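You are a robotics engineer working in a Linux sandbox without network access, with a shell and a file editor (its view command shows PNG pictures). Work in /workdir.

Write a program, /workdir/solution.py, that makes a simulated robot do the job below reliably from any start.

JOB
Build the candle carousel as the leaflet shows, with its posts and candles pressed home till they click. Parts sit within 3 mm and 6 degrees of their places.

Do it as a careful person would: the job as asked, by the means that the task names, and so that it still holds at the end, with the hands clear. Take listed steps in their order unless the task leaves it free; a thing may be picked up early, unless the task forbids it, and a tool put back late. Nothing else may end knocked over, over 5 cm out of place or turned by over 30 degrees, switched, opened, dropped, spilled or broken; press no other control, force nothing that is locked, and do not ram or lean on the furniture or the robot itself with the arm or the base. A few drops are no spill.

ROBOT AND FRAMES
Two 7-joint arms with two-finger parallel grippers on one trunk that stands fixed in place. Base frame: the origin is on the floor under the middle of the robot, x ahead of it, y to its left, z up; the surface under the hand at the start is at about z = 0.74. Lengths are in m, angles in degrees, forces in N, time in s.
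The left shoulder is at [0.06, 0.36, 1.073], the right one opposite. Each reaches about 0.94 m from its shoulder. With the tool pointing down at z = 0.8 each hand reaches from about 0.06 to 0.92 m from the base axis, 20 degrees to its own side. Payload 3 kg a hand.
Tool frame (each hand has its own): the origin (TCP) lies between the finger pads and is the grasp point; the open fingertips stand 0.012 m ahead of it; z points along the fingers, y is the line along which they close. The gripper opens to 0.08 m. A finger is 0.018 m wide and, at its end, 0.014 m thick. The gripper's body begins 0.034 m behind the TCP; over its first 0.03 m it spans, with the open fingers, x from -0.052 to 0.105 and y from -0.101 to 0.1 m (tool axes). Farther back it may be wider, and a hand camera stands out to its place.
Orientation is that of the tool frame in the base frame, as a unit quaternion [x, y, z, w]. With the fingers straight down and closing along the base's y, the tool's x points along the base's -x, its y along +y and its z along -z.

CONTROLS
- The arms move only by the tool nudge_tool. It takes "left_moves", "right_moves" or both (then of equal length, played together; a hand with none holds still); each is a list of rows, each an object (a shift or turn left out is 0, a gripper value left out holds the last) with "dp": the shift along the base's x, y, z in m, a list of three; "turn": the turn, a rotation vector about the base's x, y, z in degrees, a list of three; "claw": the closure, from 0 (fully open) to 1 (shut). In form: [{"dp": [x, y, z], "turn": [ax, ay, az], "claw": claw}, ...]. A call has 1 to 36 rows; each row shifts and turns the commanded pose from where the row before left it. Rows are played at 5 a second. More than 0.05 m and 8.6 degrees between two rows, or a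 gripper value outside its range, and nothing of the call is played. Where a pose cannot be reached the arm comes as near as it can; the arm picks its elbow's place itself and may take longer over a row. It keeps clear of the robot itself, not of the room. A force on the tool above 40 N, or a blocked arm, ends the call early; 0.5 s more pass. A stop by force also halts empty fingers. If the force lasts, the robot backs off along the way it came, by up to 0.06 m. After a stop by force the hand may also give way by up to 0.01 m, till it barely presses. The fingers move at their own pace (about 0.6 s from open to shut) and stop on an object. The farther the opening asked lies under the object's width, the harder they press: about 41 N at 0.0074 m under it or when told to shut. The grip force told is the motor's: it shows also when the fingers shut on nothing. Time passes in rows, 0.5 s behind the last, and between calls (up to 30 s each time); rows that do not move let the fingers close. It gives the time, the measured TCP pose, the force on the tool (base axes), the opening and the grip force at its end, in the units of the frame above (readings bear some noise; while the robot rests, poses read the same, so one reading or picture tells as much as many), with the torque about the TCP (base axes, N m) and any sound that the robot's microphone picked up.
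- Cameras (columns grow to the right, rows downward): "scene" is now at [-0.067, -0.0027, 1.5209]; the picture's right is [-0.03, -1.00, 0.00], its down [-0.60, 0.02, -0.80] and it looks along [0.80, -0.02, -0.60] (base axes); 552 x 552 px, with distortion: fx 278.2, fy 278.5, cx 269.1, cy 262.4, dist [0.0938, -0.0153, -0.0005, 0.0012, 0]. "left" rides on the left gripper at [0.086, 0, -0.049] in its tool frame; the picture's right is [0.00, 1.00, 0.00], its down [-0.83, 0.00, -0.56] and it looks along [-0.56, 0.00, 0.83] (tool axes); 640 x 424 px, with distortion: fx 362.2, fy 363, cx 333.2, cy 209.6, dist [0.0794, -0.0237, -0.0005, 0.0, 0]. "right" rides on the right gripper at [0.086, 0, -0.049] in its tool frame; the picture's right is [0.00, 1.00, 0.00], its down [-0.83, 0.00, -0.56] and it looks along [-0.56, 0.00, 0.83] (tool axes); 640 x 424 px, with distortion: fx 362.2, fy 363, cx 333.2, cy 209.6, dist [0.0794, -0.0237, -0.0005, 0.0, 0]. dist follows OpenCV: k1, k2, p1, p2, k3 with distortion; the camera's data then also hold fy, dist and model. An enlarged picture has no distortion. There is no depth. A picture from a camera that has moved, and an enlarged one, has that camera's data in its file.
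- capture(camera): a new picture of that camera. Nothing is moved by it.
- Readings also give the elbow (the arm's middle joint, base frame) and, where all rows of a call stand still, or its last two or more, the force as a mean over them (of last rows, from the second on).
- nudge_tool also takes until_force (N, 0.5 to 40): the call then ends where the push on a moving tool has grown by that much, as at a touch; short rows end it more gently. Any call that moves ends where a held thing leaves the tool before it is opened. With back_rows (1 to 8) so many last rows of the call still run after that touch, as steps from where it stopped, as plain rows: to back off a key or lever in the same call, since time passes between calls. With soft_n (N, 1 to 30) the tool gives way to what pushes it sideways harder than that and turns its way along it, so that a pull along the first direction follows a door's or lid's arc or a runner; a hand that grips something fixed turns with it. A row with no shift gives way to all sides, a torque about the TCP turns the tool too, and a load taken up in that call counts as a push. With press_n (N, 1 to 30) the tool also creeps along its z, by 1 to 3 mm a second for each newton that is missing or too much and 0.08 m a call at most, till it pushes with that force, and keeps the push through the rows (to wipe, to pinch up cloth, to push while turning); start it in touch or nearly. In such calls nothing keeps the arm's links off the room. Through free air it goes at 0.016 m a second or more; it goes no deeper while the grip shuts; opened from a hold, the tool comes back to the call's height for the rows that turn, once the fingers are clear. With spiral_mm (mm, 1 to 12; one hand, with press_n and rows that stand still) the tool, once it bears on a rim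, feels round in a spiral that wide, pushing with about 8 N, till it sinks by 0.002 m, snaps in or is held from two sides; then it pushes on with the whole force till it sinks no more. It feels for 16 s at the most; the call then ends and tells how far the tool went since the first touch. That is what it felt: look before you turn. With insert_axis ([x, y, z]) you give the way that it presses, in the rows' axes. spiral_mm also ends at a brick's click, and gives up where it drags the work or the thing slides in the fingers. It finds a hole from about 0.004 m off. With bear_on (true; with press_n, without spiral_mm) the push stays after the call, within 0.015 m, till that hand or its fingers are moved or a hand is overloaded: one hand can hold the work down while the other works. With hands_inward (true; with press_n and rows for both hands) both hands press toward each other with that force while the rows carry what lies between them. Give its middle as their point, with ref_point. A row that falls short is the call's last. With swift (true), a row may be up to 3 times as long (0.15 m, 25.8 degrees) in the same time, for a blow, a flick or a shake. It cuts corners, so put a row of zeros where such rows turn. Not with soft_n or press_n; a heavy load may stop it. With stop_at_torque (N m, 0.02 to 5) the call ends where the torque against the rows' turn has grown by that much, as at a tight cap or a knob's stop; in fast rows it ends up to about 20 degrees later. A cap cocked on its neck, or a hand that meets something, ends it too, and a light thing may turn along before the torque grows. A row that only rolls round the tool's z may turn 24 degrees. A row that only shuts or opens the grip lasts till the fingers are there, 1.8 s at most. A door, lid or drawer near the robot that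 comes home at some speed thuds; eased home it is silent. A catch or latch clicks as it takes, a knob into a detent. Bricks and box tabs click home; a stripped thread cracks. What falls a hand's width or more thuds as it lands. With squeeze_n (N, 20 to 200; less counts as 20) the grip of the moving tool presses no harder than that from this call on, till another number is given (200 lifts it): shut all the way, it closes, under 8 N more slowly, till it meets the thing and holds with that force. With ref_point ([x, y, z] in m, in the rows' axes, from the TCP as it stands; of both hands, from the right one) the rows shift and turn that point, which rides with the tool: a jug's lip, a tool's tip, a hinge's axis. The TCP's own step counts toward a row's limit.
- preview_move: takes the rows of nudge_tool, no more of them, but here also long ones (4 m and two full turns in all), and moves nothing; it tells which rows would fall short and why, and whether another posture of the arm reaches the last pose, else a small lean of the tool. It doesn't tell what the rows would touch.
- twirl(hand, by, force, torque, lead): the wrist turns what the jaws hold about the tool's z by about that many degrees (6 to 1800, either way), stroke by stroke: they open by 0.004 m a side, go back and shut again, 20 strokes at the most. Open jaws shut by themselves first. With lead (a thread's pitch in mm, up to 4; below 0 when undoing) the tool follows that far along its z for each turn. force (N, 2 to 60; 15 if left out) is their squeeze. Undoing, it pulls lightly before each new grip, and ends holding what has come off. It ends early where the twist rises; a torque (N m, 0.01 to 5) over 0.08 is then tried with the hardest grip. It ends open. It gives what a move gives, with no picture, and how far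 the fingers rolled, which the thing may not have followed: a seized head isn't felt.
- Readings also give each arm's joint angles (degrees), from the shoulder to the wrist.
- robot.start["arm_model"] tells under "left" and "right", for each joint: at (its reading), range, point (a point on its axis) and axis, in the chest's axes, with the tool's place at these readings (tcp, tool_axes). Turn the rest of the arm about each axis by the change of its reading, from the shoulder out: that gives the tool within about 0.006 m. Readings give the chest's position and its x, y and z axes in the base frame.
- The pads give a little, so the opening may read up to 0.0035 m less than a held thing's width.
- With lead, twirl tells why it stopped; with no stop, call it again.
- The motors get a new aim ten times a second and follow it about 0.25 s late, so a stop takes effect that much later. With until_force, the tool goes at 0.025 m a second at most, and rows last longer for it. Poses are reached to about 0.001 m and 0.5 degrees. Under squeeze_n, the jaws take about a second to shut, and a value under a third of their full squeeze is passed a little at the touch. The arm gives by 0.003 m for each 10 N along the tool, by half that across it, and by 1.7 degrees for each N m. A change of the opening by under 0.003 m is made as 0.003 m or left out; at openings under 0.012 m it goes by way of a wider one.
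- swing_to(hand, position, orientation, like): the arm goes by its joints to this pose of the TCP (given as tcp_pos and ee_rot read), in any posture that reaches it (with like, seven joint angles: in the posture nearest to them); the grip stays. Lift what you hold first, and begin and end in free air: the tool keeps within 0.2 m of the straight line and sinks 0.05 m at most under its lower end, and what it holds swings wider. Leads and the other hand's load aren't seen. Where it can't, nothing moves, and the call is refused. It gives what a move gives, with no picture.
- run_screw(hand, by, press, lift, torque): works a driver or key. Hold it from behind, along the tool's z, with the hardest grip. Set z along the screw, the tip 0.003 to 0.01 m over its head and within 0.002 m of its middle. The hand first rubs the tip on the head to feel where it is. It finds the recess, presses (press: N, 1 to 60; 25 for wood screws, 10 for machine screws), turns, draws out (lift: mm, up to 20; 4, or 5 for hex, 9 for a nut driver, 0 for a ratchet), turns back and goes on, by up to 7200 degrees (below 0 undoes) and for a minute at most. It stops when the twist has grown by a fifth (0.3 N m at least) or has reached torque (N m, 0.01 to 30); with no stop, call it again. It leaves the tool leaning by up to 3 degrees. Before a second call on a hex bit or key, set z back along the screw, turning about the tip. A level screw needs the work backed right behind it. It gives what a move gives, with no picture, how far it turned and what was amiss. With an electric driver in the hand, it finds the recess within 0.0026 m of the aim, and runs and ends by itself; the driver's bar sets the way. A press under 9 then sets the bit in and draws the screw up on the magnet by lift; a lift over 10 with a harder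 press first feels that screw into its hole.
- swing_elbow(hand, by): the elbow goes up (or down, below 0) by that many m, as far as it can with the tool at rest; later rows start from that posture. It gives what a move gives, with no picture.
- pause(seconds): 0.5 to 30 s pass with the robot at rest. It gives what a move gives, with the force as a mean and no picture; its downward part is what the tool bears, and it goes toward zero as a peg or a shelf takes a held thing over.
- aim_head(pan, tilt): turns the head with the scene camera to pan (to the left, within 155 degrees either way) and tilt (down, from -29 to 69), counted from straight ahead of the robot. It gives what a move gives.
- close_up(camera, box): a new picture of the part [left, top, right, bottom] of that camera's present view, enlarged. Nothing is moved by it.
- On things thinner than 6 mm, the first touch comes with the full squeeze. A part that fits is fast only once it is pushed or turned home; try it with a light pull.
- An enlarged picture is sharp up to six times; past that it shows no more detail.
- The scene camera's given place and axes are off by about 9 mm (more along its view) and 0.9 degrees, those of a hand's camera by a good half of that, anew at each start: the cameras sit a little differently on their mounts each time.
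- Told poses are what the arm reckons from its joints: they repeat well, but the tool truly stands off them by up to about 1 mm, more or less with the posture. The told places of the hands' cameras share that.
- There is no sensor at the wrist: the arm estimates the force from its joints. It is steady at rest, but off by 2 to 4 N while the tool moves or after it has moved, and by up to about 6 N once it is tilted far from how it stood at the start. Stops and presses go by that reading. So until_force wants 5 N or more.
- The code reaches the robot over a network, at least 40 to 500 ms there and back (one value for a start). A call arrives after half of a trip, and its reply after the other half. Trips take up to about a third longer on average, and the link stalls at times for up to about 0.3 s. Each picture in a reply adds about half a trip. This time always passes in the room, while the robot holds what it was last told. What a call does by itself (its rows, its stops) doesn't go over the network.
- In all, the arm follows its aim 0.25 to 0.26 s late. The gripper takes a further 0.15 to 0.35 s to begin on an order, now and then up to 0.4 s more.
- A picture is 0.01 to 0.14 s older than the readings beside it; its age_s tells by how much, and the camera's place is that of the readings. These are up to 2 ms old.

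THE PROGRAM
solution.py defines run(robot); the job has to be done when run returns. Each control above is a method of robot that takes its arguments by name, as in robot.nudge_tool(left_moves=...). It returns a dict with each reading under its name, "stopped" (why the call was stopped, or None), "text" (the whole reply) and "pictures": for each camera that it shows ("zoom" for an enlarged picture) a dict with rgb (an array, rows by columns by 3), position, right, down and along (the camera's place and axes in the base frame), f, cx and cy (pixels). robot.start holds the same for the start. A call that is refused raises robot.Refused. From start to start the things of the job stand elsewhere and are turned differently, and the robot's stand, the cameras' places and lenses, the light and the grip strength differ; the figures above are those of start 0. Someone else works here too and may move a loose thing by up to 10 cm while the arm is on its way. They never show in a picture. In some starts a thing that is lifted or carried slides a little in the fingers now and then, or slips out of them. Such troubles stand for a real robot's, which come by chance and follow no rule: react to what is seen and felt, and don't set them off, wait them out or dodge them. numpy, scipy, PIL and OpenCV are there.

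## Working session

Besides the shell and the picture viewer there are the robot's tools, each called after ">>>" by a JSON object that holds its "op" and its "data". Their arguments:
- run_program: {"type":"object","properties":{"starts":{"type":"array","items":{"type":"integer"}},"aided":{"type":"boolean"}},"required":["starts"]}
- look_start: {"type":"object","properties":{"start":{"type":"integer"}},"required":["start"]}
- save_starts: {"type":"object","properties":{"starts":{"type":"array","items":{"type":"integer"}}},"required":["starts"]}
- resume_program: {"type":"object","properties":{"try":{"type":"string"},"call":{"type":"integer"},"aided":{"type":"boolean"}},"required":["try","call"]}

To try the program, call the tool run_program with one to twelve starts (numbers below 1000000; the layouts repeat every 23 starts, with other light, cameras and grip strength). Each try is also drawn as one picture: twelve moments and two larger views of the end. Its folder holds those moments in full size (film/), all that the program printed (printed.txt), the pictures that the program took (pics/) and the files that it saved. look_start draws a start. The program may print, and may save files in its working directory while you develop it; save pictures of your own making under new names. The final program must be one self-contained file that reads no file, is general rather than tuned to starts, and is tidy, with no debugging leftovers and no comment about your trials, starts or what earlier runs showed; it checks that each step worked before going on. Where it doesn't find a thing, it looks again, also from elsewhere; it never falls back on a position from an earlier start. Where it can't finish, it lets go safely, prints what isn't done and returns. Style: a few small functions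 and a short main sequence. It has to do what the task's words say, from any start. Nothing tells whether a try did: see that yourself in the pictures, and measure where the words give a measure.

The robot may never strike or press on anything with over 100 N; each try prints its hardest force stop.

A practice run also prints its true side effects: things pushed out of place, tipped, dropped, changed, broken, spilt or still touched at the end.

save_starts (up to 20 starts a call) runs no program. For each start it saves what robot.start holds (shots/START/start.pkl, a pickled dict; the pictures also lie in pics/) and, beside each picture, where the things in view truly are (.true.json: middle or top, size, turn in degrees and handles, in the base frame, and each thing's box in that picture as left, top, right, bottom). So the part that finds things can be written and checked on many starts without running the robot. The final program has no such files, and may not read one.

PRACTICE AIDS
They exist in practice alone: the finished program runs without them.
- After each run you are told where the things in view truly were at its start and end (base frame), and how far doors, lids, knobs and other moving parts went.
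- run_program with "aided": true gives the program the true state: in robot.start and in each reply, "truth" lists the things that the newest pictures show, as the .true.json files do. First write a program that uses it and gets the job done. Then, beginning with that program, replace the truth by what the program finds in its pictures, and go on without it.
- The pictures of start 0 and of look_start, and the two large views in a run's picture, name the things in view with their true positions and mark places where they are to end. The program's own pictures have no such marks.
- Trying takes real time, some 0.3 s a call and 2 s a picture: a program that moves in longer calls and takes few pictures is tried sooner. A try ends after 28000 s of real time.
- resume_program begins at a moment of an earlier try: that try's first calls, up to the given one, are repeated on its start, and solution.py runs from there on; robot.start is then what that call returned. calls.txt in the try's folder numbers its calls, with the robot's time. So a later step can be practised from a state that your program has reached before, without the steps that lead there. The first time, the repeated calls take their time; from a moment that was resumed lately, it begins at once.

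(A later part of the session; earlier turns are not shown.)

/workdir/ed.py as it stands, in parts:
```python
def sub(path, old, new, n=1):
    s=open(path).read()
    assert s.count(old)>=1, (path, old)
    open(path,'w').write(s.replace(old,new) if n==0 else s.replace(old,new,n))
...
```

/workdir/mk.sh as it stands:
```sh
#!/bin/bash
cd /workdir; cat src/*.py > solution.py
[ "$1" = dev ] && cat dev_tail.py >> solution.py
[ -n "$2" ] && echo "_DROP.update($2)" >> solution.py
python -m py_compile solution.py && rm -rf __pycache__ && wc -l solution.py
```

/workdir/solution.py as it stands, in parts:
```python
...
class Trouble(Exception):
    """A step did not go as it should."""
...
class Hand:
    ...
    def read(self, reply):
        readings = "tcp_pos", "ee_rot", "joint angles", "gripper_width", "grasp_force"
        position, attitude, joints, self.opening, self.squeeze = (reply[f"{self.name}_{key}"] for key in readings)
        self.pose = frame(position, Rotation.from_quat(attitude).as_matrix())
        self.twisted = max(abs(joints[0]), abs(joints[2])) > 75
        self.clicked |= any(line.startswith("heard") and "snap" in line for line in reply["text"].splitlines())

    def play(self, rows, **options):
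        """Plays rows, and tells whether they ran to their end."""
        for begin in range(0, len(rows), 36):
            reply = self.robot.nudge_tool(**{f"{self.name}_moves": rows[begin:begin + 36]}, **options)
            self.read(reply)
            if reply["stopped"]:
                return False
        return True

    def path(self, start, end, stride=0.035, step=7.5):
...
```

```bash
cd /workdir; cat src/b_vision.py
```

```text
# ---------------------------------------------------------------- seeing

SEEN = 0.4                # the least agreement at which a part counts as seen


def colour_masks(rgb, white):
    red, green, blue = np.log(cv2.GaussianBlur(rgb.astype(np.float32), (0, 0), 1) + 4).transpose(2, 0, 1)
    a, b = red - green - white[0], green - blue - white[1]
    return {"wood": (a > 0.08) & (a < 0.33) & (b > a + 0.03) & (b < 0.65),
            "brown": (a > 0.32) & (a < 0.8) & (b > 0.15) & (b < 0.7),
            "brass": (a > 0.1) & (b > 0.6),
            "green": (a < -0.15) & (b > 0.15),
            "red": (a > 0.7) & (b < 0.4),
            "grey": (abs(a) < 0.13) & (abs(b) < 0.11)}


def white_point(rgb):
    """The colour cast of a picture that shows much of the pale table."""
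    red, green, blue = np.log(cv2.GaussianBlur(rgb.astype(np.float32), (0, 0), 2) + 4).transpose(2, 0, 1)
    casts = np.dstack([red - green, green - blue])
    pale = (abs(casts - (0, 0.07)) < 0.17).all(2) & (green > np.median(green))
    return np.median(casts[pale], axis=0) if pale.any() else np.zeros(2)


class View:
    """A picture with its camera's pose and lens, and the hand that shows in it."""

    def __init__(self, picture, pose, white, hand):
        self.pose, self.hand = pose, hand
        self.lens = picture["f"], picture.get("fy", picture["f"]), picture["cx"], picture["cy"]
        self.distortion = picture.get("dist", [0] * 5)
        self.size = np.array(picture["rgb"].shape[1::-1])
        self.image = cv2.GaussianBlur(picture["rgb"].astype(np.float32), (0, 0), 0.7)
        self.masks = colour_masks(picture["rgb"], white)

    def pixels(self, points):
        p = apply(inv(self.pose), points)
        x, y = np.clip(p[..., :2] / np.maximum(p[..., 2:], MM), -1.5, 1.5).T
        k1, k2, p1, p2, k3 = self.distortion
        q = x * x + y * y
        gain = 1 + q * (k1 + q * (k2 + q * k3))
        fx, fy, cx, cy = self.lens
        return np.array([cx + fx * (x * gain + 2 * p1 * x * y + p2 * (q + 2 * x * x)),
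                         cy + fy * (y * gain + p1 * (q + 2 * y * y) + 2 * p2 * x * y)]).T

    def inside(self, uv):
        return ((uv > 3) & (uv < self.size - 4)).all(-1)

    def lookup(self, image, uv):
        u, v = np.clip(np.round(uv), 0, self.size - 1).astype(int).T
        return image[v, u].T

    def tint(self, colours):
        """Where one of the colours is at most three pixels away."""
        mask = np.any([self.masks[colour] for colour in colours], axis=0).astype(np.uint8)
        return cv2.dilate(mask, np.ones((7, 7), np.uint8))

    def shows(self, points, screens):
        """Which points lie in the picture and behind none of the screens."""
        shown = self.inside(self.pixels(points))
        for screen in [self.hand, *screens]:
            back = inv(screen.pose)
            shown[shown] = ~screen.shape.hides(apply(back, points[shown]), apply(back, self.pose[:3, 3]), MM)
        return shown

    def outline(self, part, scene, move=np.eye(4), spacing=1.5 * MM):
        """The visible edge points of a part, their pixels and normals, and their share of all."""
        pose = move @ part.pose
        points, along = part.shape.edges(apply(inv(pose), self.pose[:3, 3]), spacing)
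        if part.carrier is None and not part.fallen:
            points, along = (column[points[:, 2] >= part.kind.sunk] for column in (points, along))
        points, along = apply(pose, points), along @ pose[:3, :3].T
        shown = self.shows(points, [other for other in scene if other is not part])
        uv = self.pixels(points[shown])
        tangent = self.pixels((points + 1e-4 * along)[shown]) - uv
        normal = tangent[:, ::-1] * (1, -1) / (norm(tangent, axis=1)[:, None] + 1e-12)
        return points[shown], uv, normal, shown.mean()

    def edges_near(self, uv, normal, reach):
        """Offset and clearness (0 to 1) of the best colour step along each normal, within reach pixels."""
        t = np.arange(-reach - 1, reach + 1.01, 0.5)
        line = uv[:, None] + t[:, None] * normal[:, None]
        aside = normal[:, None, ::-1] * (1, -1)
        profile = np.mean([cv2.remap(self.image, (line + k * aside).astype(np.float32), None, cv2.INTER_CUBIC,
                                     borderMode=cv2.BORDER_REPLICATE) for k in (-1, 0, 1)], axis=0)
        slope = norm(profile[:, 2:] - profile[:, :-2], axis=2) / np.sqrt(profile.mean((1, 2)) + 8)[:, None]
        a, b, c, t = slope[:, :-2], slope[:, 1:-1], slope[:, 2:], t[2:-2]
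        merit = ((b >= a) & (b > c)) * np.minimum(b, 1 + b / 10) * np.exp(-(t / reach) ** 2)
        best = np.arange(len(uv)), merit.argmax(1)
        a, b, c, found = a[best], b[best], c[best], merit[best] > 0
        offset = t[best[1]] + found * 0.25 * (a - c) / np.minimum(a - 2 * b + c, -1e-6)
        return offset, found * np.clip((b - 0.2) / 0.5, 0, 1)

    def edge_maps(self, colours, scene):
        """For eight directions, how much each pixel lies near such an edge of these colours that is not the scene's."""
        gx, gy = (cv2.Sobel(self.image, -1, dx, 1 - dx) / 8 for dx in (1, 0))
        whole, tint, maps = (gx * gx + gy * gy).sum(2) + 1e-3, self.tint(colours), []
        for part in scene:
            for u, v in self.outline(part, scene)[1]:
                cv2.circle(tint, (round(u), round(v)), 2, 0, -1)
        for c, s in around(1, 16)[:8]:
            energy = ((c * gx + s * gy) ** 2).sum(2)
            clear = np.clip(np.sqrt(energy / (self.image.mean(2) + 8)) / 0.7 - 0.3, 0, 1)
            response = (clear * (energy / whole) ** 3 * tint).astype(np.float32)
            maps.append(cv2.GaussianBlur(cv2.dilate(response, np.ones((3, 3))), (0, 0), 1))
        return np.array(maps)


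def agreement(views, members, scene):
    """The share of the parts' visible outline that the pictures bear out; 0 if too little shows.

    Edges of a rare direction count more, so that the ends of a slim part matter beside its sides.
    """
    marks, weights = [0], [1e-6]
    for view, part in itertools.product(views, members):
        _, uv, normal, share = view.outline(part, scene)
        if share > 0.2:
            offset, clear = view.edges_near(uv, normal, 2)
            offset -= np.clip(np.median(offset), -0.7, 0.7)
            tint, direction = view.lookup(view.tint(part.kind.colours), uv), octant(normal)
            marks.extend(clear * tint * np.exp(-(offset / 1.3) ** 2))
            weights.extend(np.bincount(direction)[direction] ** -0.7)
    return np.average(marks, weights=weights)


def plausible(views, part, scene):
    """Whether the pictures show enough of a part, and most of that has its colours."""
    points = apply(part.pose, part.shape.cloud[part.shape.cloud[:, 2] >= part.kind.sunk])
    tinted = np.concatenate([view.lookup(view.tint(part.kind.colours), view.pixels(points[view.shows(points, scene)]))
                             for view in views])
    return len(tinted) > 0.7 * len(points) and tinted.mean() > 0.62


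def octant(normals):
    return np.round(np.arctan2(normals[:, 1], normals[:, 0]) / np.pi * 8).astype(int) % 8


def fit(views, members, scene, pivot, freedom, reaches=(10, 8, 6, 4, 3, 2, 2, 2)):
    """Moves the first of the members, which carries the rest, till their outlines lie on the pictures' edges.

    freedom: the likely size of that move along and about the axes of pivot, in mm and degrees.
    A seventh unknown lets the outlines swell, so that a blurred width is not taken for a distance.
    """
    scale = np.r_[np.multiply(freedom[:3], MM), np.radians(freedom[3:])]
    state = np.zeros(7)

    def move(values):
        return pivot @ twist(values[:6] * scale) @ inv(pivot)

    for reach in reaches:
        matrix, pull = np.eye(7), -state
        probes = [move(state + 1e-3 * axis) @ inv(move(state)) for axis in np.eye(7)[:6]]
        for view, part in itertools.product(views, members):
            points, uv, normal, _ = view.outline(part, scene, move(state))
            if len(uv):
                offset, clear = view.edges_near(uv + state[6] * normal, normal, reach)
                weight = clear / (1 + (3 * offset / reach) ** 2) / reach ** 2
                slopes = [((view.pixels(apply(probe, points)) - uv) * normal).sum(1) * 1e3 for probe in probes]
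                slopes = np.array(slopes + [np.ones(len(uv))])
                matrix, pull = matrix + slopes * weight @ slopes.T, pull + slopes @ (weight * offset)
        state = state + np.linalg.solve(matrix, pull)
    members[0].pose = move(state) @ members[0].pose


def best_fit(views, members, scene, starts, pivot, freedom):
    """Fits from one start after another till the pictures agree well, and tells how well.

    The first start is the likeliest: another has to beat it clearly.
    """
    part, fits = members[0], []
    for part.pose in starts:
        fit(views, members, scene, pivot(), freedom)
        mark = agreement(views, members, scene)
        fits.append((mark + (0 if fits else 0.1), mark, part.pose))
        if fits[-1][0] > 0.72:
            break
    _, mark, part.pose = max(fits, key=first)
    return mark


def fit_resting(views, part, scene, rise=2, doubt=0):
    """Measures a part that rests within doubt of where it is believed to; tells how well the pictures agree."""
    pose, tilt = part.pose, 3
    if not (part.kind in (SPINDLE, WHEEL) or lean(pose) > 4):
        pose, tilt = frame(pose[:3, 3]) @ turned("z", spin(pose)), 0.3
    shifts = sorted(grid(*[np.arange(-doubt, doubt + MM, 4 * MM)] * 2, [0]), key=norm)
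    mark = best_fit(views, [part], scene, [frame(shift) @ pose for shift in shifts],
                    lambda: frame(part.middle), (4, 4, rise, tilt, tilt, 8))
    if part.fallen:
        part.pose = unrolled(part.pose)
    return mark


def lies_reversed(view, candle):
    """Whether a fallen candle is pointed where its foot is believed to be, and blunt at its other end."""
    across, along = np.arange(-8, 8.1, 0.5), np.arange(-12, 85, 0.5)
    red = view.lookup(view.masks["red"], view.pixels(apply(candle.pose, grid([0], across, along) * MM)))
    widths = red.reshape(len(across), -1).sum(0) / 2
    widths = widths[widths > 1.5]
    return len(widths) > 100 and widths[:8].mean() < 9 and widths[-8:].mean() > 10


def attitudes(kind, fallen):
    """Poses in which a part may rest on a surface, with its middle over the origin."""
    if fallen:
        lying = kind.shape.lying()
        return [turned("z", yaw) @ lying for yaw in range(0, 360, 8)]
    if kind.fold:
        return [turned("z", yaw) for yaw in np.arange(0, 360 / kind.fold, 12 if kind is TURNTABLE else 4.5)]
    return [np.eye(4)]


def search(view, kind, level, area=TABLE_AREA, fallen=False, scene=()):
    """Parts of a kind that may rest at this level within an area, judged roughly, the likeliest first."""
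    cell, maps, ways, rough = 0.04, view.edge_maps(kind.colours, scene), attitudes(kind, fallen), []
    shifts = grid(*[np.linspace(-cell / 2, cell / 2, 19)] * 2)
    for x, y in grid(*(np.arange(low, high + cell / 2, cell) for low, high in area)):
        about = view.pixels(np.c_[shifts * 1.5 + (x, y), np.full(len(shifts), level + 0.015 + kind.sunk)])
        if not view.lookup(view.masks[kind.colours[0]], about[view.inside(about)]).any():
            continue
        for attitude in ways:
            part = Part(kind, frame((x, y, level)) @ attitude)
            points, uv, normal, share = view.outline(part, [], spacing=4 * MM)
            if share < 0.5:
                continue
            slopes = np.stack([view.pixels(points + MM * axis) - uv for axis in np.eye(3)[:2]], 1) / MM
            u, v = np.clip(np.round(uv[:, None] + shifts @ slopes), 0, view.size - 1).astype(int).T
            marks = maps[octant(normal), v, u].mean(1)
            part.pose = frame((*shifts[marks.argmax()], 0)) @ part.pose
            rough.append((marks.max(), part))
    chosen = []
    for _, part in sorted(rough, key=first, reverse=True):
        if len(chosen) < 4 + 3 * kind.count and all(apart(part.pose, other.pose) > 0.012 for other in chosen):
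            chosen.append(part)
    return chosen


def strays(view, views, kind, area, scene):
    """Parts that may have dropped anywhere and anyhow, each fitted at several heights along its line of sight."""
    for fallen in {False, kind.topples}:
        for part in search(view, kind, MAT + 8 * MM, area, fallen, scene)[:3]:
            sight, middle = view.pose[:3, 3] - part.middle, frame((0, 0, kind.shape.height / 2))
            starts = [frame(sight / sight[2] * rise * MM) @ part.pose @ middle @ turned("y", prop) @ inv(middle)
                      for prop, rise in grid((0, 20, -20) if fallen else [0], (-9, 0, 9, 18, 27))]
            best_fit(views, [part], scene, starts, lambda: frame(part.middle), (4, 4, 5, 8, 8, 8))
            yield part


def sight_base(view, expected):
    """The best fit of the base in one picture, near an expected pose: its mark, pose and outline points."""
    def starts():
        yield expected
        for rise in 0, -0.012, 0.012, -0.024, 0.024:
            for guess in search(view, BASE, TABLE + rise, square(expected, 0.02))[:2]:
                yield nearest_twin(guess.pose, expected, 90)

    seen = Part(BASE, expected)
    mark = best_fit([view], [seen], [], starts(), lambda: seen.pose, (8, 8, 8, 2, 2, 4))
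    return mark, seen.pose, view.outline(seen, [])[0][::10]


def solve_mount(views, believed):
    """The correction of a camera's pose, and the pose of the base, that make all its pictures agree."""
    level = frame((*believed[:2, 3], TABLE)) @ turned("z", spin(believed))
    likely = np.r_[[6 * MM] * 3, [0.015] * 3, 0.02, 0.02, MM, 0.002, 0.002, 0.1]

    def expected(view, values):
        return view.pose @ inv(view.pose @ twist(values[:6])) @ level @ twist(values[6:])

    def misfit(values):
        errors = [(view.pixels(apply(expected(view, values) @ inv(pose), points)) - view.pixels(points)).ravel()
                  * 4 / np.sqrt(len(points)) for view, _, pose, points in sightings]
        return np.concatenate([values / likely, *errors])

    values = np.zeros(12)
    for _ in range(3):
        sightings = [(view, *sight_base(view, expected(view, values))) for view in views]
        enough = max([0.55] + [0.8 * mark for _, mark, *_ in sightings])
        sightings = [sighting for sighting in sightings if sighting[1] > enough]
        values = least_squares(misfit, values, x_scale=0.01).x
    if len(sightings) < 3:
        raise Trouble("a hand's camera does not see the base well")
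    return twist(values[:6]), level @ twist(values[6:])
```

```bash
cd /workdir; cat src/d_bench.py
```

```text
# ---------------------------------------------------------------- the work place

LOOKOUTS = [              # x, y to the hand's own side, z, yaw to that side, pitch; one list for each round
    [(0.50, 0.14, 1.05, 0, 0), (0.50, 0.36, 1.05, 0, 0)],
    [(0.58, 0.04, 1.10, 30, -10), (0.58, 0.40, 1.08, -45, -10)],
    [(0.42, 0.08, 1.16, 0, -12), (0.66, 0.26, 1.08, -85, -15)]]


class Bench:
    """The two hands and all that is known of the parts."""

    def __init__(self, robot):
        self.hands = Hand(robot, "left"), Hand(robot, "right")
        self.parts, self.stands, self.area = [], [], TABLE_AREA

    def all_of(self, *kinds):
        return [part for part in self.parts if part.kind in kinds]

    def loose(self, *kinds):
        return [part for part in self.all_of(*kinds) if part.carrier is None]

    def built(self, *kinds):
        return [part for part in self.all_of(*kinds) if part.seat]

    def unbuilt(self, kind):
        return kind.count - len(self.built(kind))

    def vacant(self, seats):
        return [seat for seat in seats if all(part.seat is not seat for part in self.parts)]

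    def missing(self):
        return [kind for kind in KIT if len(self.all_of(kind)) < kind.count]

    @property
    def base(self):
        return self.all_of(BASE)[0]

    def cloud(self, but=None):
        """Points on everything that stands on the table."""
        bodies = [part for part in self.parts if part is not but and part.carrier not in self.hands] + self.stands
        return np.vstack([np.zeros((0, 3))] + [apply(body.pose, body.shape.cloud) for body in bodies])

    def free_places(self, part, cloud):
        """Poses among the stands where a part, turned about the upright, would rest clear of the cloud."""
        homes, things = np.array([stand.pose[:2, 3] for stand in self.stands]), KDTree(cloud[:, :2])
        for x, y, yaw in grid(*map(np.arange, homes.min(0), homes.max(0), (0.04, 0.04)), range(0, 360, 30)):
            pose = frame((x, y, MAT)) @ turned("z", yaw) @ part.pose
            gaps, _ = things.query(apply(pose, part.shape.cloud[::4])[:, :2])
            if apart(pose, self.base.pose) > 0.12 and gaps.min() > 0.015:
                yield pose

    def other(self, hand):
        return self.hands[hand is self.hands[0]]

    def make_way(self, hand):
        other = self.other(hand)
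        if apart(other.pose, other.rest) > 0.02:
            other.park()

    def safe_height(self, hand, target):
        """The height at which the hand and its load get to above target, clear of all that stands about."""
        def cells(points):
            return tuple(np.clip((points[:, :2] + 1) * 100, 0, 249).astype(int).T)

        cloud, skyline = self.cloud(), np.full((250, 250), MAT + 0.025)
        np.maximum.at(skyline, cells(cloud), cloud[:, 2])
        loads = [apply(part.local, part.shape.cloud[::3]) for part in self.parts if part.carrier is hand]
        skyline = cv2.dilate(skyline, np.ones((9, 9) if loads else (29, 29)))
        body = np.vstack([hand_shape(hand.opening).cloud] + loads)
        swept = np.vstack([points for pose in hand.path(at_height(hand.pose, 1), at_height(target, 1), 0.015)
                           for points in (apply(pose, body), hand.balls(pose) - (0, 0, FOREARM))]) - (0, 0, 1)
        return max((skyline[cells(swept)] - swept[:, 2]).max() + 0.025, target[2, 3])

    def travel(self, hand, target):
        """Up, and across to above target; an arm that falls short gets there from its resting posture."""
        def cross_over():
            height = self.safe_height(hand, target)
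            if height > hand.pose[2, 3] + MM:
                hand.go(at_height(hand.pose, height))
            hand.go(at_height(target, height))

        self.make_way(hand)
        try:
            cross_over()
        except OutOfReach:
            hand.park()
            cross_over()

    def overview(self, lookouts):
        views = []
        middle = self.base.pose[1, 3] if self.parts else 0
        for hand, (x, y, z, yaw, pitch) in itertools.product(self.hands, lookouts):
            pose = frame((x, middle + y * hand.side, z)) @ tool_attitude(yaw * hand.side, pitch)
            self.travel(hand, pose)
            hand.go(pose)
            views.append(hand.look())
        return views

    def find_base(self):
        """Finds the base, and calibrates both hand cameras on it."""
        for lookouts in LOOKOUTS:
            sightings = [(fit_resting([view], part, [], rise=8), part) for view in self.overview(lookouts[:1])
                         for part in search(view, BASE, TABLE)[:3]]
            mark, base = max(sightings, key=first, default=(0, None))
            if mark > 0.5:
                self.parts = [base]
                with suppress(Trouble):
                    for hand in self.hands:
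                        self.travel(hand, hand.pose)
                        hand.calibrate(base)
                    return
        raise Trouble("the cameras do not make out the base")

    def locate_work(self, view):
        """Measures the base with all that is built on it; looks for it if it has been moved."""
        def starts():
            yield believed
            for guess in search(view, BASE, TABLE, square(believed, 0.12)):
                yield nearest_twin(guess.pose, believed, 90)

        base, believed = self.base, self.base.pose
        rigid = [base] + self.built(POST, CROSS, CANDLE)
        if max(view.outline(part, self.parts)[3] for part in rigid) < 0.25:
            return
        mark = best_fit([view], rigid, self.parts, starts(), lambda: base.pose, (4, 4, 1, 0.2, 0.2, 4))
        if mark < (SEEN if apart(base.pose, believed) < 5 * MM else 0.5):
            base.pose = believed
            raise Trouble("the base is not where it was")
        for turntable in self.built(TURNTABLE):
            fit([view], [turntable] + self.built(FIR, SNOWMAN), self.parts, turntable.pose, (0.3, 0.3, 0.3, 1, 1, 15))

    def check_figures(self, views):
        """Measures a turntable that may have been spun or tipped, and forgets the figures that are off it."""
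        figures = self.built(FIR, SNOWMAN)
        for turntable in self.built(TURNTABLE):
            starts = [turntable.pose @ turned("z", yaw) for yaw in range(0, 360, 15)]
            best_fit(views, [turntable] + figures, self.parts, starts, lambda: turntable.pose,
                     (0.3, 0.3, 0.3, 3, 3, 15))
        for figure in figures:
            in_sight = max(view.outline(figure, self.parts)[3] for view in views) > 0.5
            if in_sight and agreement(views, [figure], self.parts) < 0.15:
                self.parts.remove(figure)

    def survey(self, hints=(), rounds=1):
        """Looks the table over, so many rounds at least, till every part is accounted for; returns the pictures."""
        views, guesses = [], list(hints)
        for done, (lookouts, enough) in enumerate(zip(LOOKOUTS, (0.55, 0.48, SEEN)), 1):
            fresh = self.overview(lookouts)
            views += fresh
            best = sorted(fresh, key=lambda view: view.outline(self.base, [])[3])[-2:]
            for view in best:
                with suppress(Trouble):
                    self.locate_work(view)
            self.check_figures(best)
            for part in self.loose(*KIT[1:]):
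                if fit_resting(views, part, self.parts, rise=0, doubt=4 * MM) < enough:
                    self.parts.remove(part)
                    guesses.append(part)
            guesses += [part for kind in self.missing() for view in fresh
                        for part in search(view, kind, MAT, self.area, scene=self.parts)]
            self.admit(guesses, views, 0.6)
            guesses += [part for kind in self.missing() for view in fresh
                        for part in strays(view, views, kind, self.area, self.parts)]
            self.admit(guesses, views, enough)
            if done >= rounds and not self.missing():
                self.note_stands()
                return views
        raise Trouble(f"a {self.missing()[0].name} is nowhere to be seen")

    def note_stands(self):
        """Notes, once, the stands that stay behind on the mats, and the area round them where parts may end up."""
        if not self.stands:
            self.stands = [Body(part.kind.stand, part.pose) for part in self.parts if part.kind.stand]
            spots = np.array([stand.pose[:2, 3] for stand in self.stands])
            self.area = np.c_[spots.min(0) - 0.12, spots.max(0) + 0.12]

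    def admit(self, guesses, views, enough):
        """Takes for the missing parts those guesses that the pictures bear out best."""
        sightings = [(fit_resting(views, part, self.parts, rise=5), part) for part in guesses
                     if part.kind in self.missing()]
        for mark, part in sorted(sightings, key=first, reverse=True):
            alone = all(norm(part.middle - other.middle) > (0.025 if other.kind is part.kind else 0.016)
                        for other in self.parts)
            buried = norm((part.middle - self.base.middle)[:2]) < 0.1 and part.shape.lowest(part.pose) < TABLE + 0.015
            wanted = mark > enough and part.kind in self.missing()
            if wanted and alone and not buried and plausible(views, part, self.parts):
                self.parts.append(part)
```

```bash
cd /workdir; cat src/e_job.py; cat dev_tail.py
```

```text
# ---------------------------------------------------------------- choosing how to take and bring a part

HOVER = 0.06              # height of the last look before a grasp
WORK_X = 0.60             # where the base is in easy reach of both hands
FROM_ABOVE = grid(range(0, 360, 15), range(-20, 31, 10))    # grasps, as yaw and pitch in the part's frame
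PLUMB = grid(range(0, 360, 15), [0])
ASLANT = grid([0], range(35, 56, 5))                        # of a fallen part, to set it upright
ACROSS = [*grid([0], (35, 50, 70, 90, 110)),                # of a fallen part, to carry it as it lies
          *grid([180], (-70, -90, -110, -130, -145))]


def gape(kind, skew=0):
    """How far the fingers open to take a part."""
    return kind.width + (12 + 0.45 * abs(skew)) * MM


def askew(grasp, skew):
    """A grasp of a fallen part, turned about the upright."""
    return frame(grasp[:3, 3]) @ turned("x", skew) @ frame(rotation=grasp[:3, :3])


@dataclass(eq=False)
class Seat:
    on: Kind
    place: tuple          # in mm, on the part that carries it

    def pose(self, bench):
        return bench.all_of(self.on)[0].pose @ frame(np.multiply(self.place, MM)) @ turned("z", 45)


@dataclass
class Move:
    hand: Hand
    part: Part
    grasp: np.ndarray         # the tool's pose in the part's frame
    goal: np.ndarray = None   # the tool's pose where it lets go
    seat: Seat = None         # None: the part is only set down elsewhere
    skew: float = 0           # where room is short the fingers come askew, and turn the part as they shut

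    @property
    def pick(self):
        return self.part.pose @ askew(self.grasp, self.skew)


def effort(hand, pose, shape, cloud):
    """What it costs to bring the open hand down to a pose: the arm's strain and the nearness of things."""
    strain = max(hand.strain(pose), hand.strain(raised(pose, 0.12)))
    if strain == np.inf or shape.lowest(pose) < TABLE - 3 * MM:
        return np.inf
    balls = hand.balls(pose)
    tall = cloud[cloud[:, 2] > balls[:, 2].min() - 0.1]
    gap = min(cdist(balls, tall).min(initial=1), balls[:, 2].min() - MAT) - FOREARM
    near = cloud[(cloud[:, 2] > pose[2, 3] - 0.07) & (norm(cloud[:, :2] - pose[:2, 3], axis=1) < 0.22)]
    gap = min(gap, *(shape.distance(apply(inv(raised(pose, height)), near)) for height in (0, 0.03, 0.06, 0.09)))
    return strain + (max(0.018 - gap, 0) / 0.006) ** 2 if gap > MM else np.inf


def grasps(part, ways, height=None, lift=0):
    """The tool's poses in a part's frame; over a fallen part they are lifted clear of what it lies on."""
    shape = hand_shape(gape(part.kind))
    for yaw, pitch in ways:
        tool = part.pose @ frame((0, 0, height or part.kind.grip)) @ tool_attitude(yaw, pitch)
        rise = max(part.shape.lowest(part.pose) + 1.5 * MM - shape.lowest(tool), lift)
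        if rise < 0.011:
            yield yaw, pitch, inv(part.pose) @ raised(tool, rise)


def seat_period(kind):
    """The turns by which a part may differ on its seat; 0: any."""
    return 90 if kind is CROSS else 0


def best_placing(bench, hand, part, seat, grasp):
    """The least effort to bring a part held by grasp to a seat, and the tool's pose there."""
    shape, cloud = hand_shape(gape(part.kind)), bench.cloud(but=part)
    poses = [seat.pose(bench) @ turned("z", yaw) @ grasp for yaw in range(0, 360, seat_period(part.kind) or 15)]
    return min(((effort(hand, pose, shape, cloud), pose) for pose in poses), key=first)


def blocked(bench, part, seat):
    """Whether another loose part lies where this one would sit."""
    there = apply(seat.pose(bench), part.shape.cloud[::3])
    return any(cdist(there, apply(other.pose, other.shape.cloud[::3])).min() < 3 * MM
               for other in bench.loose(FIR, SNOWMAN, part.kind) if other is not part)


def choose(bench, kind, seats):
    """The best move of a part of this kind to a seat, if there is one; the hardest seat comes first."""
    shape, picks, plans = hand_shape(gape(kind)), {}, []
    for part in bench.loose(kind):
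        cloud, ways = bench.cloud(but=part), grasps(part, ASLANT if part.fallen else FROM_ABOVE)
        for hand, (yaw, pitch, grasp) in itertools.product(bench.hands, ways):
            cost, key = effort(hand, part.pose @ grasp, shape, cloud), (hand, pitch, yaw % (seat_period(kind) or 15))
            if cost < picks.get(key, [np.inf])[0]:
                picks[key] = cost, hand, part, grasp
    for seat in seats:
        least, move = np.inf, None
        for cost, hand, part, grasp in sorted(picks.values(), key=first):
            if cost < least and not blocked(bench, part, seat):
                further, goal = best_placing(bench, hand, part, seat, grasp)
                if cost + further < least:
                    least, move = cost + further, Move(hand, part, grasp, goal, seat)
        if move:
            plans.append((least if move.part.fallen else -least, move))
    return min(plans, key=first)[1] if plans else None


def ways_to_lift(bench, part):
    """The moves that lift a part as it rests, with their efforts."""
    if part.fallen:
        ways = [(10 * abs(share - 0.4) + 400 * lift, grasp)
                for share, lift in grid(np.arange(0.1, 0.95, 0.1), (0, 7 * MM))
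                for *_, grasp in grasps(part, ACROSS, share * part.shape.height, lift)]
    else:
        ways = [(0, grasp) for *_, grasp in grasps(part, PLUMB)]
    cloud = bench.cloud(but=part)
    for skew in (0, 20, -20, 40, -40) if part.fallen else [0]:
        shape = hand_shape(gape(part.kind, skew))
        for hand, (cost, grasp) in itertools.product(bench.hands, ways):
            move = Move(hand, part, grasp, skew=skew)
            yield cost + abs(skew) / 4 + effort(hand, move.pick, shape, cloud), move


def choose_detour(bench, part, seats):
    """For a part that cannot go straight to a seat: the best move to a free spot from which it can."""
    shape, cloud = hand_shape(gape(part.kind)), bench.cloud(but=part)
    laid = Part(part.kind, part.shape.lying() if part.fallen else np.eye(4))
    now = sorted(ways_to_lift(bench, part), key=first)[:5]
    later = sorted([(min(best_placing(bench, hand, part, seat, grasp)[0] for seat in seats), hand, grasp)
                    for hand in bench.hands for *_, grasp in grasps(laid, ASLANT if part.fallen else PLUMB[:2])],
                   key=first)[:5]
    least, best = np.inf, None
    for pose in bench.free_places(laid, cloud):
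        onward = min(cost + effort(hand, pose @ grasp, shape, cloud) for cost, hand, grasp in later)
        onward += 5 * apart(pose, part.pose)
        for cost, move in now:
            if cost + onward < least:
                further = effort(move.hand, pose @ move.grasp, shape, cloud)
                if cost + onward + further < least:
                    least, best = cost + onward + further, replace(move, goal=pose @ move.grasp)
    return best


def rehearse(bench, move):
    """Whether the arm can make a whole move, by the robot's preview."""
    hand, pick = move.hand, move.pick
    bench.make_way(hand)
    if hand.twisted:
        hand.park()
    shown = [hand.showing] if move.seat and move.part.fallen else []
    return hand.can_follow([raised(pick, 0.12), pick, raised(pick, 0.12), *shown, raised(move.goal, 0.12), move.goal])


def plan_move(bench, kind, seats):
    """The best next move that stands its rehearsal; failing that, the best of all."""
    mishaps, moves = [hand.mishaps for hand in bench.hands], []
    for _ in range(8):
        detours = filter(None, (choose_detour(bench, part, seats) for part in bench.loose(kind)))
        move = choose(bench, kind, seats) or next(detours, None)
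        if not move:
            break
        if rehearse(bench, move):
            moves.insert(0, move)
            break
        moves.append(move)
        move.hand.mishaps = move.hand.mishaps + [move.pick, move.goal]
    bench.hands[0].mishaps, bench.hands[1].mishaps = mishaps
    if not moves:
        raise Trouble(f"no hand can bring a {kind.name} to its seat")
    return moves[0]


# ---------------------------------------------------------------- handling

def fetch(bench, move):
    """Takes hold of a part, after making sure that it is still there."""
    hand, part = move.hand, move.part
    hand.set_opening(gape(part.kind, move.skew))
    bench.travel(hand, raised(move.pick, HOVER))
    hand.go(raised(move.pick, HOVER), until_force=8)
    view = hand.look()
    if fit_resting([view], part, bench.parts, doubt=8 * MM) < SEEN:
        raise Trouble(f"the {part.kind.name} is not where it was")
    if part.kind is CANDLE and part.fallen and lies_reversed(view, part):
        part.pose = unrolled(part.pose @ frame((0, 0, 67 * MM)) @ turned("y", 180))
        raise Trouble("the candle lies the other way round")
    hand.go(raised(move.pick, HOVER - 0.01))
    hand.move(move.pick, until_force=8)
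    if apart(hand.pose, move.pick) > 7 * MM:
        raise Trouble(f"the fingers met something on their way to the {part.kind.name}")
    hand.set_opening(0)
    part.pose = move.pick @ inv(move.grasp)
    part.pass_to(hand)
    part.taken_from, part.gripped = part.pose, part.local
    if not hand.holds(part):
        raise Trouble(f"the fingers missed the {part.kind.name}")


def fit_held(bench, views, part, swings, freedom):
    """Measures how a part sits in the fingers, where it may have slid or swung; tells whether it is seen there."""
    hand, believed = part.carrier, part.local
    if not hand.holds(part):
        raise Trouble(f"the {part.kind.name} slipped out")
    pivot = hand.pose @ nearest_twin(frame(rotation=part.gripped[:3, :3]), np.eye(4), 0)
    spins = (0, 4, -4, 8, -8) if part.kind.fold else [0]
    starts = [hand.pose @ turned("y", swing) @ part.gripped @ frame((0, 0, -slide * MM)) @ turned("z", turn)
              for swing, slide, turn in grid(swings, (0, 2, 4, 6, 8, 10, 13, 16, 20, -3), spins)]
    seen = best_fit(views, [part], bench.parts, starts, lambda: pivot, freedom) > 0.33
    if not seen:
        part.local = believed
    return seen


def measure_held(bench, hand, part):
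    """Measures a held part and the work in one picture; tells whether the part is seen."""
    view = hand.look()
    seen = fit_held(bench, [view], part, [0], (0.5, 0.6, 2, 1, 0.5, 3))
    bench.locate_work(view)
    return seen


def inspect(bench, hand, part):
    """Shows a held part to the other hand's camera too, which sees how it leans in the fingers."""
    other = bench.other(hand)
    bench.travel(hand, hand.showing)
    hand.go(hand.showing)
    other.go(frame(part.middle) @ tool_attitude(-90 * other.side, 35) @ frame((0.08, 0, -0.2)))
    views = [hand.look(), other.look()]
    views[1].hand = Body(hand_shape(hand.opening), hand.pose)
    if not fit_held(bench, views, part, (0, 6, -6, 12, -12, 20, -20), (2, 0.6, 2, 1, 5, 3)):
        raise Trouble(f"the {part.kind.name} is not seen in the fingers")
    part.gripped = part.local


def seated(bench, part, seat):
    """The pose on its seat that is nearest to the part's present one."""
    return nearest_twin(seat.pose(bench), part.pose, seat_period(part.kind))


def align(bench, hand, part, seat, height):
    """Brings a held part onto its seat's axis, as the camera sees both, and tells whether it is there."""
    for _ in range(4):
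        if not hand.move(raised(seated(bench, part, seat), height) @ inv(part.local), until_force=8):
            return False
        measure_held(bench, hand, part)
        error = inv(seated(bench, part, seat)) @ part.pose
        if norm(error[:2, 3]) < 0.6 * MM and lean(error) < 0.8 or norm(error[:2, 3]) > 0.01:
            break
    return norm(error[:2, 3]) < 2 * MM and lean(error) < 3


def insert(bench, hand, part, seat, feel):
    """Lowers a held part onto its seat, if need be feeling for the hole; tells whether it went all the way."""
    stops = [mouth + 8 * MM for mouth in part.kind.mouths] + [0]
    for above, below in zip(stops, stops[1:]):
        if not align(bench, hand, part, seat, above):
            return False
        target = raised(seated(bench, part, seat), below)
        hand.move(raised(target, above - below - 2 * MM) @ inv(part.local))
        hand.lower(raised(target, -2 * MM) @ inv(part.local))
        if feel and hand.holds(part) and part.pose[2, 3] > target[2, 3] + 3 * MM:
            hand.play([{}] * 5, press_n=10, spiral_mm=4, insert_axis=[0, 0, -1])
        if not hand.holds(part) or part.pose[2, 3] > target[2, 3] + 3 * MM:
            return False
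    return True


def press_home(hand):
    """Pushes ever harder till the part clicks, then takes the push back."""
    pushed = 0
    while not hand.clicked and pushed < 0.03:
        pushed += 3 * MM
        if not hand.play([{"dp": [0, 0, -3 * MM]}]):
            return
    hand.play([{"dp": [0, 0, pushed]}])


def put(bench, hand, part, seat):
    """Brings a held part to its seat and home; where its lean in the fingers is in doubt, it is inspected first."""
    doubtful, inspected, hand.clicked = lean(part.taken_from) > 15, False, False
    for attempt in range(4):
        if doubtful and not inspected:
            inspect(bench, hand, part)
            inspected = True
        cost, pose = best_placing(bench, hand, part, seat, inv(part.local))
        if cost == np.inf:
            break
        expected = seat.pose(bench)
        bench.travel(hand, raised(pose, part.kind.mouths[0] + 0.02))
        seen = measure_held(bench, hand, part) or inspected
        down = seen and apart(seat.pose(bench), expected) < 0.01 and insert(bench, hand, part, seat, feel=attempt > 0)
        if down and part.kind.clicks:
            press_home(hand)
        if hand.clicked if part.kind.clicks else down:
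            return
        doubtful = attempt > 0 or not seen
    raise Trouble(f"the {part.kind.name} does not go onto its seat")


def release(hand, part):
    hand.set_opening(gape(part.kind))
    part.pass_to(None)
    hand.go(raised(hand.pose, HOVER))


def set_down(bench, hand, part, pose):
    """Lowers a held part at a pose till it touches, and lets go of it."""
    bench.travel(hand, raised(pose, 0.01) @ inv(part.local))
    hand.lower(raised(pose, -8 * MM) @ inv(part.local))
    release(hand, part)


def confirm(bench, hand, part, seat):
    """Makes sure that a part which gives no click has stayed on its seat."""
    view = hand.look()
    with suppress(Trouble):
        bench.locate_work(view)
    part.pose = seated(bench, part, seat)
    mark, target = fit_resting([view], part, bench.parts), seated(bench, part, seat)
    if mark < SEEN or apart(part.pose, target) > 3 * MM or lean(part.pose, target) > 5:
        raise Trouble(f"the {part.kind.name} did not stay on its seat")


def free_hands(bench):
    """Puts back what the hands hold, opens them, and untwists the arms."""
    for hand in bench.hands:
        part = next((part for part in bench.parts if part.carrier is hand), None)
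        if part and (part.kind is BASE or not hand.holds(part)):
            part.pose = part.pose if part.kind is BASE else part.taken_from
            release(hand, part)
        if hand.twisted:
            hand.park()
        if part and hand.holds(part):
            set_down(bench, hand, part, part.taken_from)


def slide_base(bench, hand, grasp, shift):
    """Draws the base along by a candle cup, easing some of its weight off the table."""
    fetch(bench, Move(hand, bench.base, grasp))
    hand.move(raised(hand.pose, 2 * MM))
    goal = frame((*shift, 0)) @ hand.pose
    for _ in range(4):
        if hand.move(goal, stride=0.008, until_force=15) or not hand.holds(bench.base):
            break
    hand.move(raised(hand.pose, -2 * MM))
    release(hand, bench.base)
    bench.locate_work(hand.look())


def draw_base_near(bench, views):
    """Slides the base over bare table till its far side is in reach too."""
    base, ring = bench.base, np.c_[around(0.125, 36), np.full(36, TABLE)]

    def drawback(shift):
        points = ring + (*base.pose[:2, 3] + shift, 0)
        bare = [view.lookup(view.masks["grey"], view.pixels(points[view.shows(points, bench.parts)])) for view in views]
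        return 30 * (1 - np.concatenate(bare).mean()) + 25 * shift[0] + 10 * abs(shift[1])

    if base.pose[0, 3] < WORK_X + 0.03:
        return
    shift = min(grid(np.arange(WORK_X - base.pose[0, 3], 0, 0.01), np.arange(-0.04, 0.041, 0.005)), key=drawback)
    cup = min(around(86 * MM, 4), key=lambda at: apply(base.pose, (*at, 0))[0])
    shape, cloud, slide = hand_shape(gape(BASE)), bench.cloud(but=base), frame((*shift, 0))
    ways = [(hand, frame((*cup, 0)) @ grasp) for hand in bench.hands for *_, grasp in grasps(base, PLUMB)]
    costs = [sum(effort(hand, move @ base.pose @ grasp, shape, cloud) for move in (np.eye(4), slide))
             for hand, grasp in ways]
    if shift[0] < -0.02 and min(costs) < np.inf:
        slide_base(bench, *ways[np.argmin(costs)], shift)


# ---------------------------------------------------------------- the job

PEGS = [Seat(TURNTABLE, (x, y, 6)) for x, y in around(31, 3)]
LEAFLET = {               # the kinds of parts in their order, and the seats that they may take
    TURNTABLE: [Seat(BASE, (0, 0, 24))],
    FIR: PEGS,
    SNOWMAN: PEGS,
    POST: [Seat(BASE, (x, y, 20)) for x, y in around(66, 4, 45)],
    CROSS: [Seat(BASE, (0, 0, 125))],
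    SPINDLE: [Seat(BASE, (0, 0, 36))],
    CANDLE: [Seat(BASE, (x, y, 23)) for x, y in around(86, 4)],
    WHEEL: [Seat(BASE, (0, 0, 168))]}


def undone(bench):
    return [kind for kind in LEAFLET if bench.unbuilt(kind)]


def take_stock(bench, rounds):
    """Frees the hands, finds all parts anew, also in or on the next seats, and draws a distant base nearer."""
    free_hands(bench)
    kind = undone(bench)[0]
    hints = [Part(kind, raised(seat.pose(bench), height) @ way) for seat in bench.vacant(LEAFLET[kind])
             for height in (0, *kind.mouths) for way in attitudes(kind, False)]
    draw_base_near(bench, bench.survey(hints, rounds))


def build_in(bench, kind):
    """Brings one part to a vacant seat or, where no hand can, to a spot from which one can."""
    move = plan_move(bench, kind, bench.vacant(LEAFLET[kind]))
    hand, part, seat = move.hand, move.part, move.seat
    fetch(bench, move)
    if seat is None:
        set_down(bench, hand, part, move.goal @ inv(move.grasp))
        bench.survey()
        return
    put(bench, hand, part, seat)
    release(hand, part)
    if not kind.clicks:
        confirm(bench, hand, part, seat)
    part.pose, part.seat = seated(bench, part, seat), seat
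    part.pass_to(bench.all_of(seat.on)[0])
    for hand in bench.hands:
        hand.mishaps = []


def build(bench):
    """Builds in part after part; after a mishap it looks the table over, ever more closely, and tries again."""
    setbacks = 0
    for _ in range(60):
        try:
            if setbacks or bench.missing() or bench.base.pose[0, 3] > WORK_X + 0.09:
                take_stock(bench, rounds=1 + max(setbacks - 1, 0) % 3)
            build_in(bench, undone(bench)[0])
            setbacks = 0
        except Trouble as trouble:
            print(f"Setback: {trouble}.")
            setbacks += 1
            for hand in bench.hands:
                hand.mishaps.append(hand.pose)
        if setbacks > 12 or not undone(bench):
            return


def run(robot):
    bench = Bench(robot)
    try:
        bench.find_base()
        build(bench)
    except (Trouble, robot.Refused) as trouble:
        print(f"Stopped: {trouble}.")
    with suppress(Trouble, robot.Refused):
        free_hands(bench)
    for hand in bench.hands:
        with suppress(Trouble, robot.Refused):
            hand.park()
    left_over = ", ".join(f"{bench.unbuilt(kind)} x {kind.name}" for kind in undone(bench))
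    print(f"Not in place: {left_over}." if left_over else "The carousel is built.")


# ================= development only
import pickle as _pk, time as _tm, traceback as _tb, sys as _sys
np.set_printoptions(precision=1, suppress=True, linewidth=220)
_F = None; _LOG = []; _R = None; _VIEWS = []
def _log(*a):
    print('%4d %6.1f' % (len(_LOG), _R.t), *a, file=_F, flush=True)
def _p(T):
    return '%s lean %.1f spin %.0f' % (T[:3, 3] * 1e3, lean(T), spin(T))
class _Proxy:
    def __init__(s, r): s.r = r; s.start = r.start; s.Refused = r.Refused; s.t = 0; s.truth = {}
    def __getattr__(s, n):
        def call(**k):
            out = getattr(s.r, n)(**k)
            s.t = out.get('t', s.t)
            keep = dict(out); keep['pictures'] = {c: dict(v, rgb=cv2.imencode('.png', v['rgb'])[1]) for c, v in out.get('pictures', {}).items()}
            _LOG.append((n, k, keep))
            if out.get('truth'): s.truth = out['truth']
            if out.get('stopped') or 'heard' in out['text']:
                h = 'left' if 'left_moves' in k else 'right'
                _log('   ->', (out.get('stopped') or '')[:110], [x for x in out['text'].split('\n') if 'heard' in x], out.get(h + '_tcp_pos'), out.get(h + '_contact_force'), out.get(h + '_gripper_width'))
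            return out
        return call
def _vs(part):
    ts = [t for t in _R.truth if part.kind.name in t['name']]
    if not ts: return ''
    d = min((part.middle - t['centre'] for t in ts), key=norm)
    return 'vs truth %s' % (d * 1e3)
def _wrap(owner, name, after=None, before=None):
    f = owner[name] if isinstance(owner, dict) else getattr(owner, name)
    def g(*a, **k):
        if before: before(*a, **k)
        t0 = _tm.process_time()
        try: r = f(*a, **k)
        except Trouble as e:
            _log('TROUBLE in', name, e); raise
        if after: after(r, _tm.process_time() - t0, *a, **k)
        return r
    if isinstance(owner, dict): owner[name] = g
    else: setattr(owner, name, g)
_G = globals(); _B = []
def _alook(v, dt, hand):
    _VIEWS.append(dict(call=len(_LOG), hand=hand.name, cam=v.pose, tool=hand.pose, opening=hand.opening, white=hand.white,
        parts=[(p.kind.name, p.pose, None if p.carrier is None else 'hand' if isinstance(p.carrier, Hand) else p.carrier.kind.name) for p in _B[0].parts]))
    _VIEWS[-1]['stands'] = [([k.name for k in KIT if k.stand is s.shape][0], s.pose) for s in _B[0].stands]
    _R.lastview = v
_wrap(Bench, '__init__', lambda r, dt, b, robot: _B.append(b))
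_wrap(Hand, 'look', _alook)
_wrap(Hand, 'calibrate', lambda r, dt, h, b: _log('calibrated', h.name, h.mount[:3, 3] * 1e3, Rotation.from_matrix(h.mount[:3, :3]).as_rotvec(degrees=True) * 10, _p(b.pose), _vs(b)))
def _asurvey(views, dt, b, hints=(), rounds=1):
    _log('survey %d views %.0fs' % (len(views), dt))
    for p in b.parts: _log('    ', p.kind.name, _p(p.pose), '%.2f' % agreement(views, [p], b.parts), 'seated' if p.carrier else _vs(p))
_wrap(Bench, 'survey', _asurvey)
_wrap(Bench, 'check_figures', lambda r, dt, b, vs: b.built(TURNTABLE) and _log('   figures', len(b.built(FIR, SNOWMAN)), _p(b.built(TURNTABLE)[0].local), ['%.2f' % agreement(vs, [f], b.parts) for f in b.built(FIR, SNOWMAN)]))
_wrap(Bench, 'locate_work', lambda r, dt, b, view: _log('   work', _p(b.base.pose), '%.2f' % agreement([view], [b.base], b.parts), _vs(b.base), *['tt %s %.2f' % (_p(t.local), agreement([view], [t], b.parts)) for t in b.all_of(TURNTABLE) if t.carrier is b.base and not b.all_of(POST)[0].carrier]))
_wrap(_G, 'rehearse', lambda r, dt, b, m: _log('CHOOSE' if m.seat else 'DETOUR', r, m.hand.name, m.part.kind.name, _p(m.part.pose), '| tool', _p(m.pick), '| to', _p(m.goal), '' if r else _LOG[-1][2]['text'][:150]))
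_wrap(_G, 'plan_move')
_wrap(_G, 'inspect', lambda r, dt, b, h, p: _log('   inspected', _p(p.local), '%.2f' % agreement([_R.lastview], [p], b.parts), _vs(p), '%.1fs' % dt))
_wrap(_G, 'fetch', lambda r, dt, b, m: _log('  fetched', _p(m.part.pose), _vs(m.part), 'w %.1f' % (m.hand.opening * 1e3), 'local', _p(m.part.local), 'skew', m.skew))
_wrap(_G, 'measure_held', lambda r, dt, b, h, p: _log('   held', _p(p.local), '%.2f' % agreement([_R.lastview], [p], b.parts), 'w %.1f' % (h.opening * 1e3), _vs(p), '%.1fs' % dt))
_wrap(_G, 'align', lambda r, dt, b, h, p, s, z: _log('  aligned', r, _p(inv(seated(b, p, s)) @ p.pose), '| tool', _p(h.pose)))
_wrap(_G, 'insert', lambda r, dt, b, h, p, s, feel: _log('  inserted', r, _p(inv(seated(b, p, s)) @ p.pose)))
_wrap(_G, 'press_home', lambda r, dt, h: _log('  pressed', h.clicked))
_fr = fit_resting; _last = {}
def fit_resting(views, part, scene, **k):
    before = part.pose; m = _fr(views, part, scene, **k)
    if part in scene and len(views) == 1: _log('   rest', part.kind.name, 'moved', (part.pose - before)[:3, 3] * 1e3, 'lean %.1f' % lean(part.pose), '%.2f' % m, _vs(part))
    return m
_wrap(_G, 'confirm'); _wrap(_G, 'build_in', lambda r, dt, b, k: _log('DONE', k.name, 'left:', b.unbuilt(k)))
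_wrap(_G, 'put'); _wrap(_G, 'draw_base_near', lambda r, dt, b, v: _log('base at', _p(b.base.pose)))
_DROP = {}
_put = put
def put(bench, hand, part, seat):
    if _DROP.get(part.kind.name, 0) > 0 and not hasattr(part, 'dropped') and bench.unbuilt(part.kind) <= _DROP[part.kind.name]:
        _DROP[part.kind.name] -= 1; part.dropped = True
        rng = np.random.default_rng(int(abs(_R.start['left_tcp_pos'][0] * 1e4 + len(_LOG))))
        goal = raised(best_placing(bench, hand, part, seat, inv(part.local))[1], part.kind.mouths[0] + 0.02)
        back = unit((hand.pose - goal)[:3, 3] * (1, 1, 0)) * rng.uniform(0, 0.04)
        bench.travel(hand, frame(back) @ goal)
        _log('DROPPING', part.kind.name, _p(part.pose))
        hand.set_opening(0.05); hand.play([{}] * 5); hand.set_opening(0)
        raise Trouble('dropped on purpose')
    return _put(bench, hand, part, seat)
_run = run
def run(robot):
    global _F, _R
    _F = open('log.txt', 'w'); _R = _Proxy(robot)
    try: _run(_R)
    except Exception:
        _tb.print_exc(file=_F); _F.flush(); raise
    finally:
        _log('END cpu %.0f' % _tm.process_time())
        _pk.dump(dict(start={k: v for k, v in robot.start.items()}, log=_LOG, views=_VIEWS), open('log.pkl', 'wb'))
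```

```bash
cd /workdir; cat ed.py; cat > /tmp/e1.py <<'EOF'
from ed import *
sub(C, '''            reply = self.robot.nudge_tool(**{f"{self.name}_moves": rows[begin:begin + 36]}, **options)
            self.read(reply)
''', '''            try:
                reply = self.robot.nudge_tool(**{f"{self.name}_moves": rows[begin:begin + 36]}, **options)
            except self.robot.Refused as refusal:
                raise Trouble(f"a move of the {self.name} hand was refused: {refusal}") from refusal
            self.read(reply)
''')
EOF
PYTHONPATH=/workdir python /tmp/e1.py; ./mk.sh; awk 'length>120{print FILENAME": "FNR": "length}' solution.py; python -m pyflakes solution.py 2>&1 | head; python - <<'EOF'
import ast,re
src=open('/workdir/solution.py').read()
t=ast.parse(src)
names=set()
for n in ast.walk(t):
    if isinstance(n,(ast.FunctionDef,ast.ClassDef)): names.add(n.name)
for n in t.body:
    if isinstance(n,ast.Assign):
        for x in n.targets:
            if isinstance(x,ast.Name): names.add(x.id)
    if isinstance(n,(ast.Import,ast.ImportFrom)):
        for a in n.names: names.add(a.asname or a.name)
for k in sorted(names):
    c=len(re.findall(r'\b'+re.escape(k)+r'\b',src))
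    if c<2: print('unused',k)
L=[(n.end_lineno-n.lineno+1,n.name) for n in ast.walk(t) if isinstance(n,ast.FunctionDef)]
print(sorted(L)[-8:], len(L))
EOF
```

```text
def sub(path, old, new, n=1):
    s=open(path).read()
    assert s.count(old)>=1, (path, old)
    open(path,'w').write(s.replace(old,new) if n==0 else s.replace(old,new,n))
def between(path, a, b, new):
    s=open(path).read(); i=s.index(a); j=s.index(b,i) if b else len(s)
    open(path,'w').write(s[:i]+new+s[j:])
A,B,C,D,E=['/workdir/src/%s.py'%n for n in ('a_geometry','b_vision','c_hand','d_bench','e_job')]
1429 solution.py
python3.13: No module named pyflakes
unused run
[(19, 'draw_base_near'), (19, 'hides'), (20, 'put'), (22, 'fetch'), (22, 'solve_mount'), (23, 'search'), (25, 'fit'), (25, 'survey')] 145
```

View /workdir/start0/pics/000_scene.png

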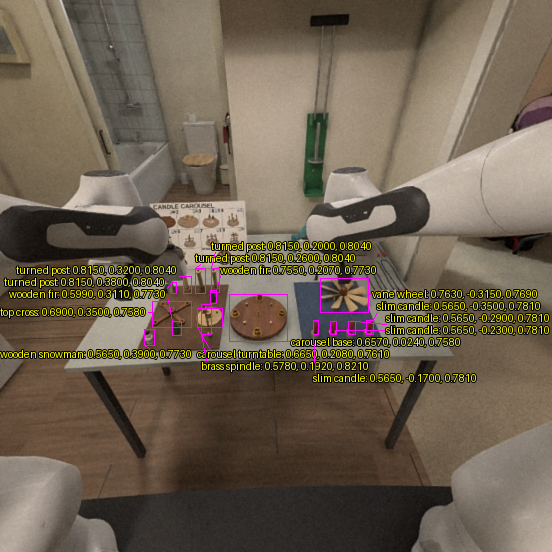

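```bash
cd /workdir; ./mk.sh dev
```

```text
1523 solution.py
```

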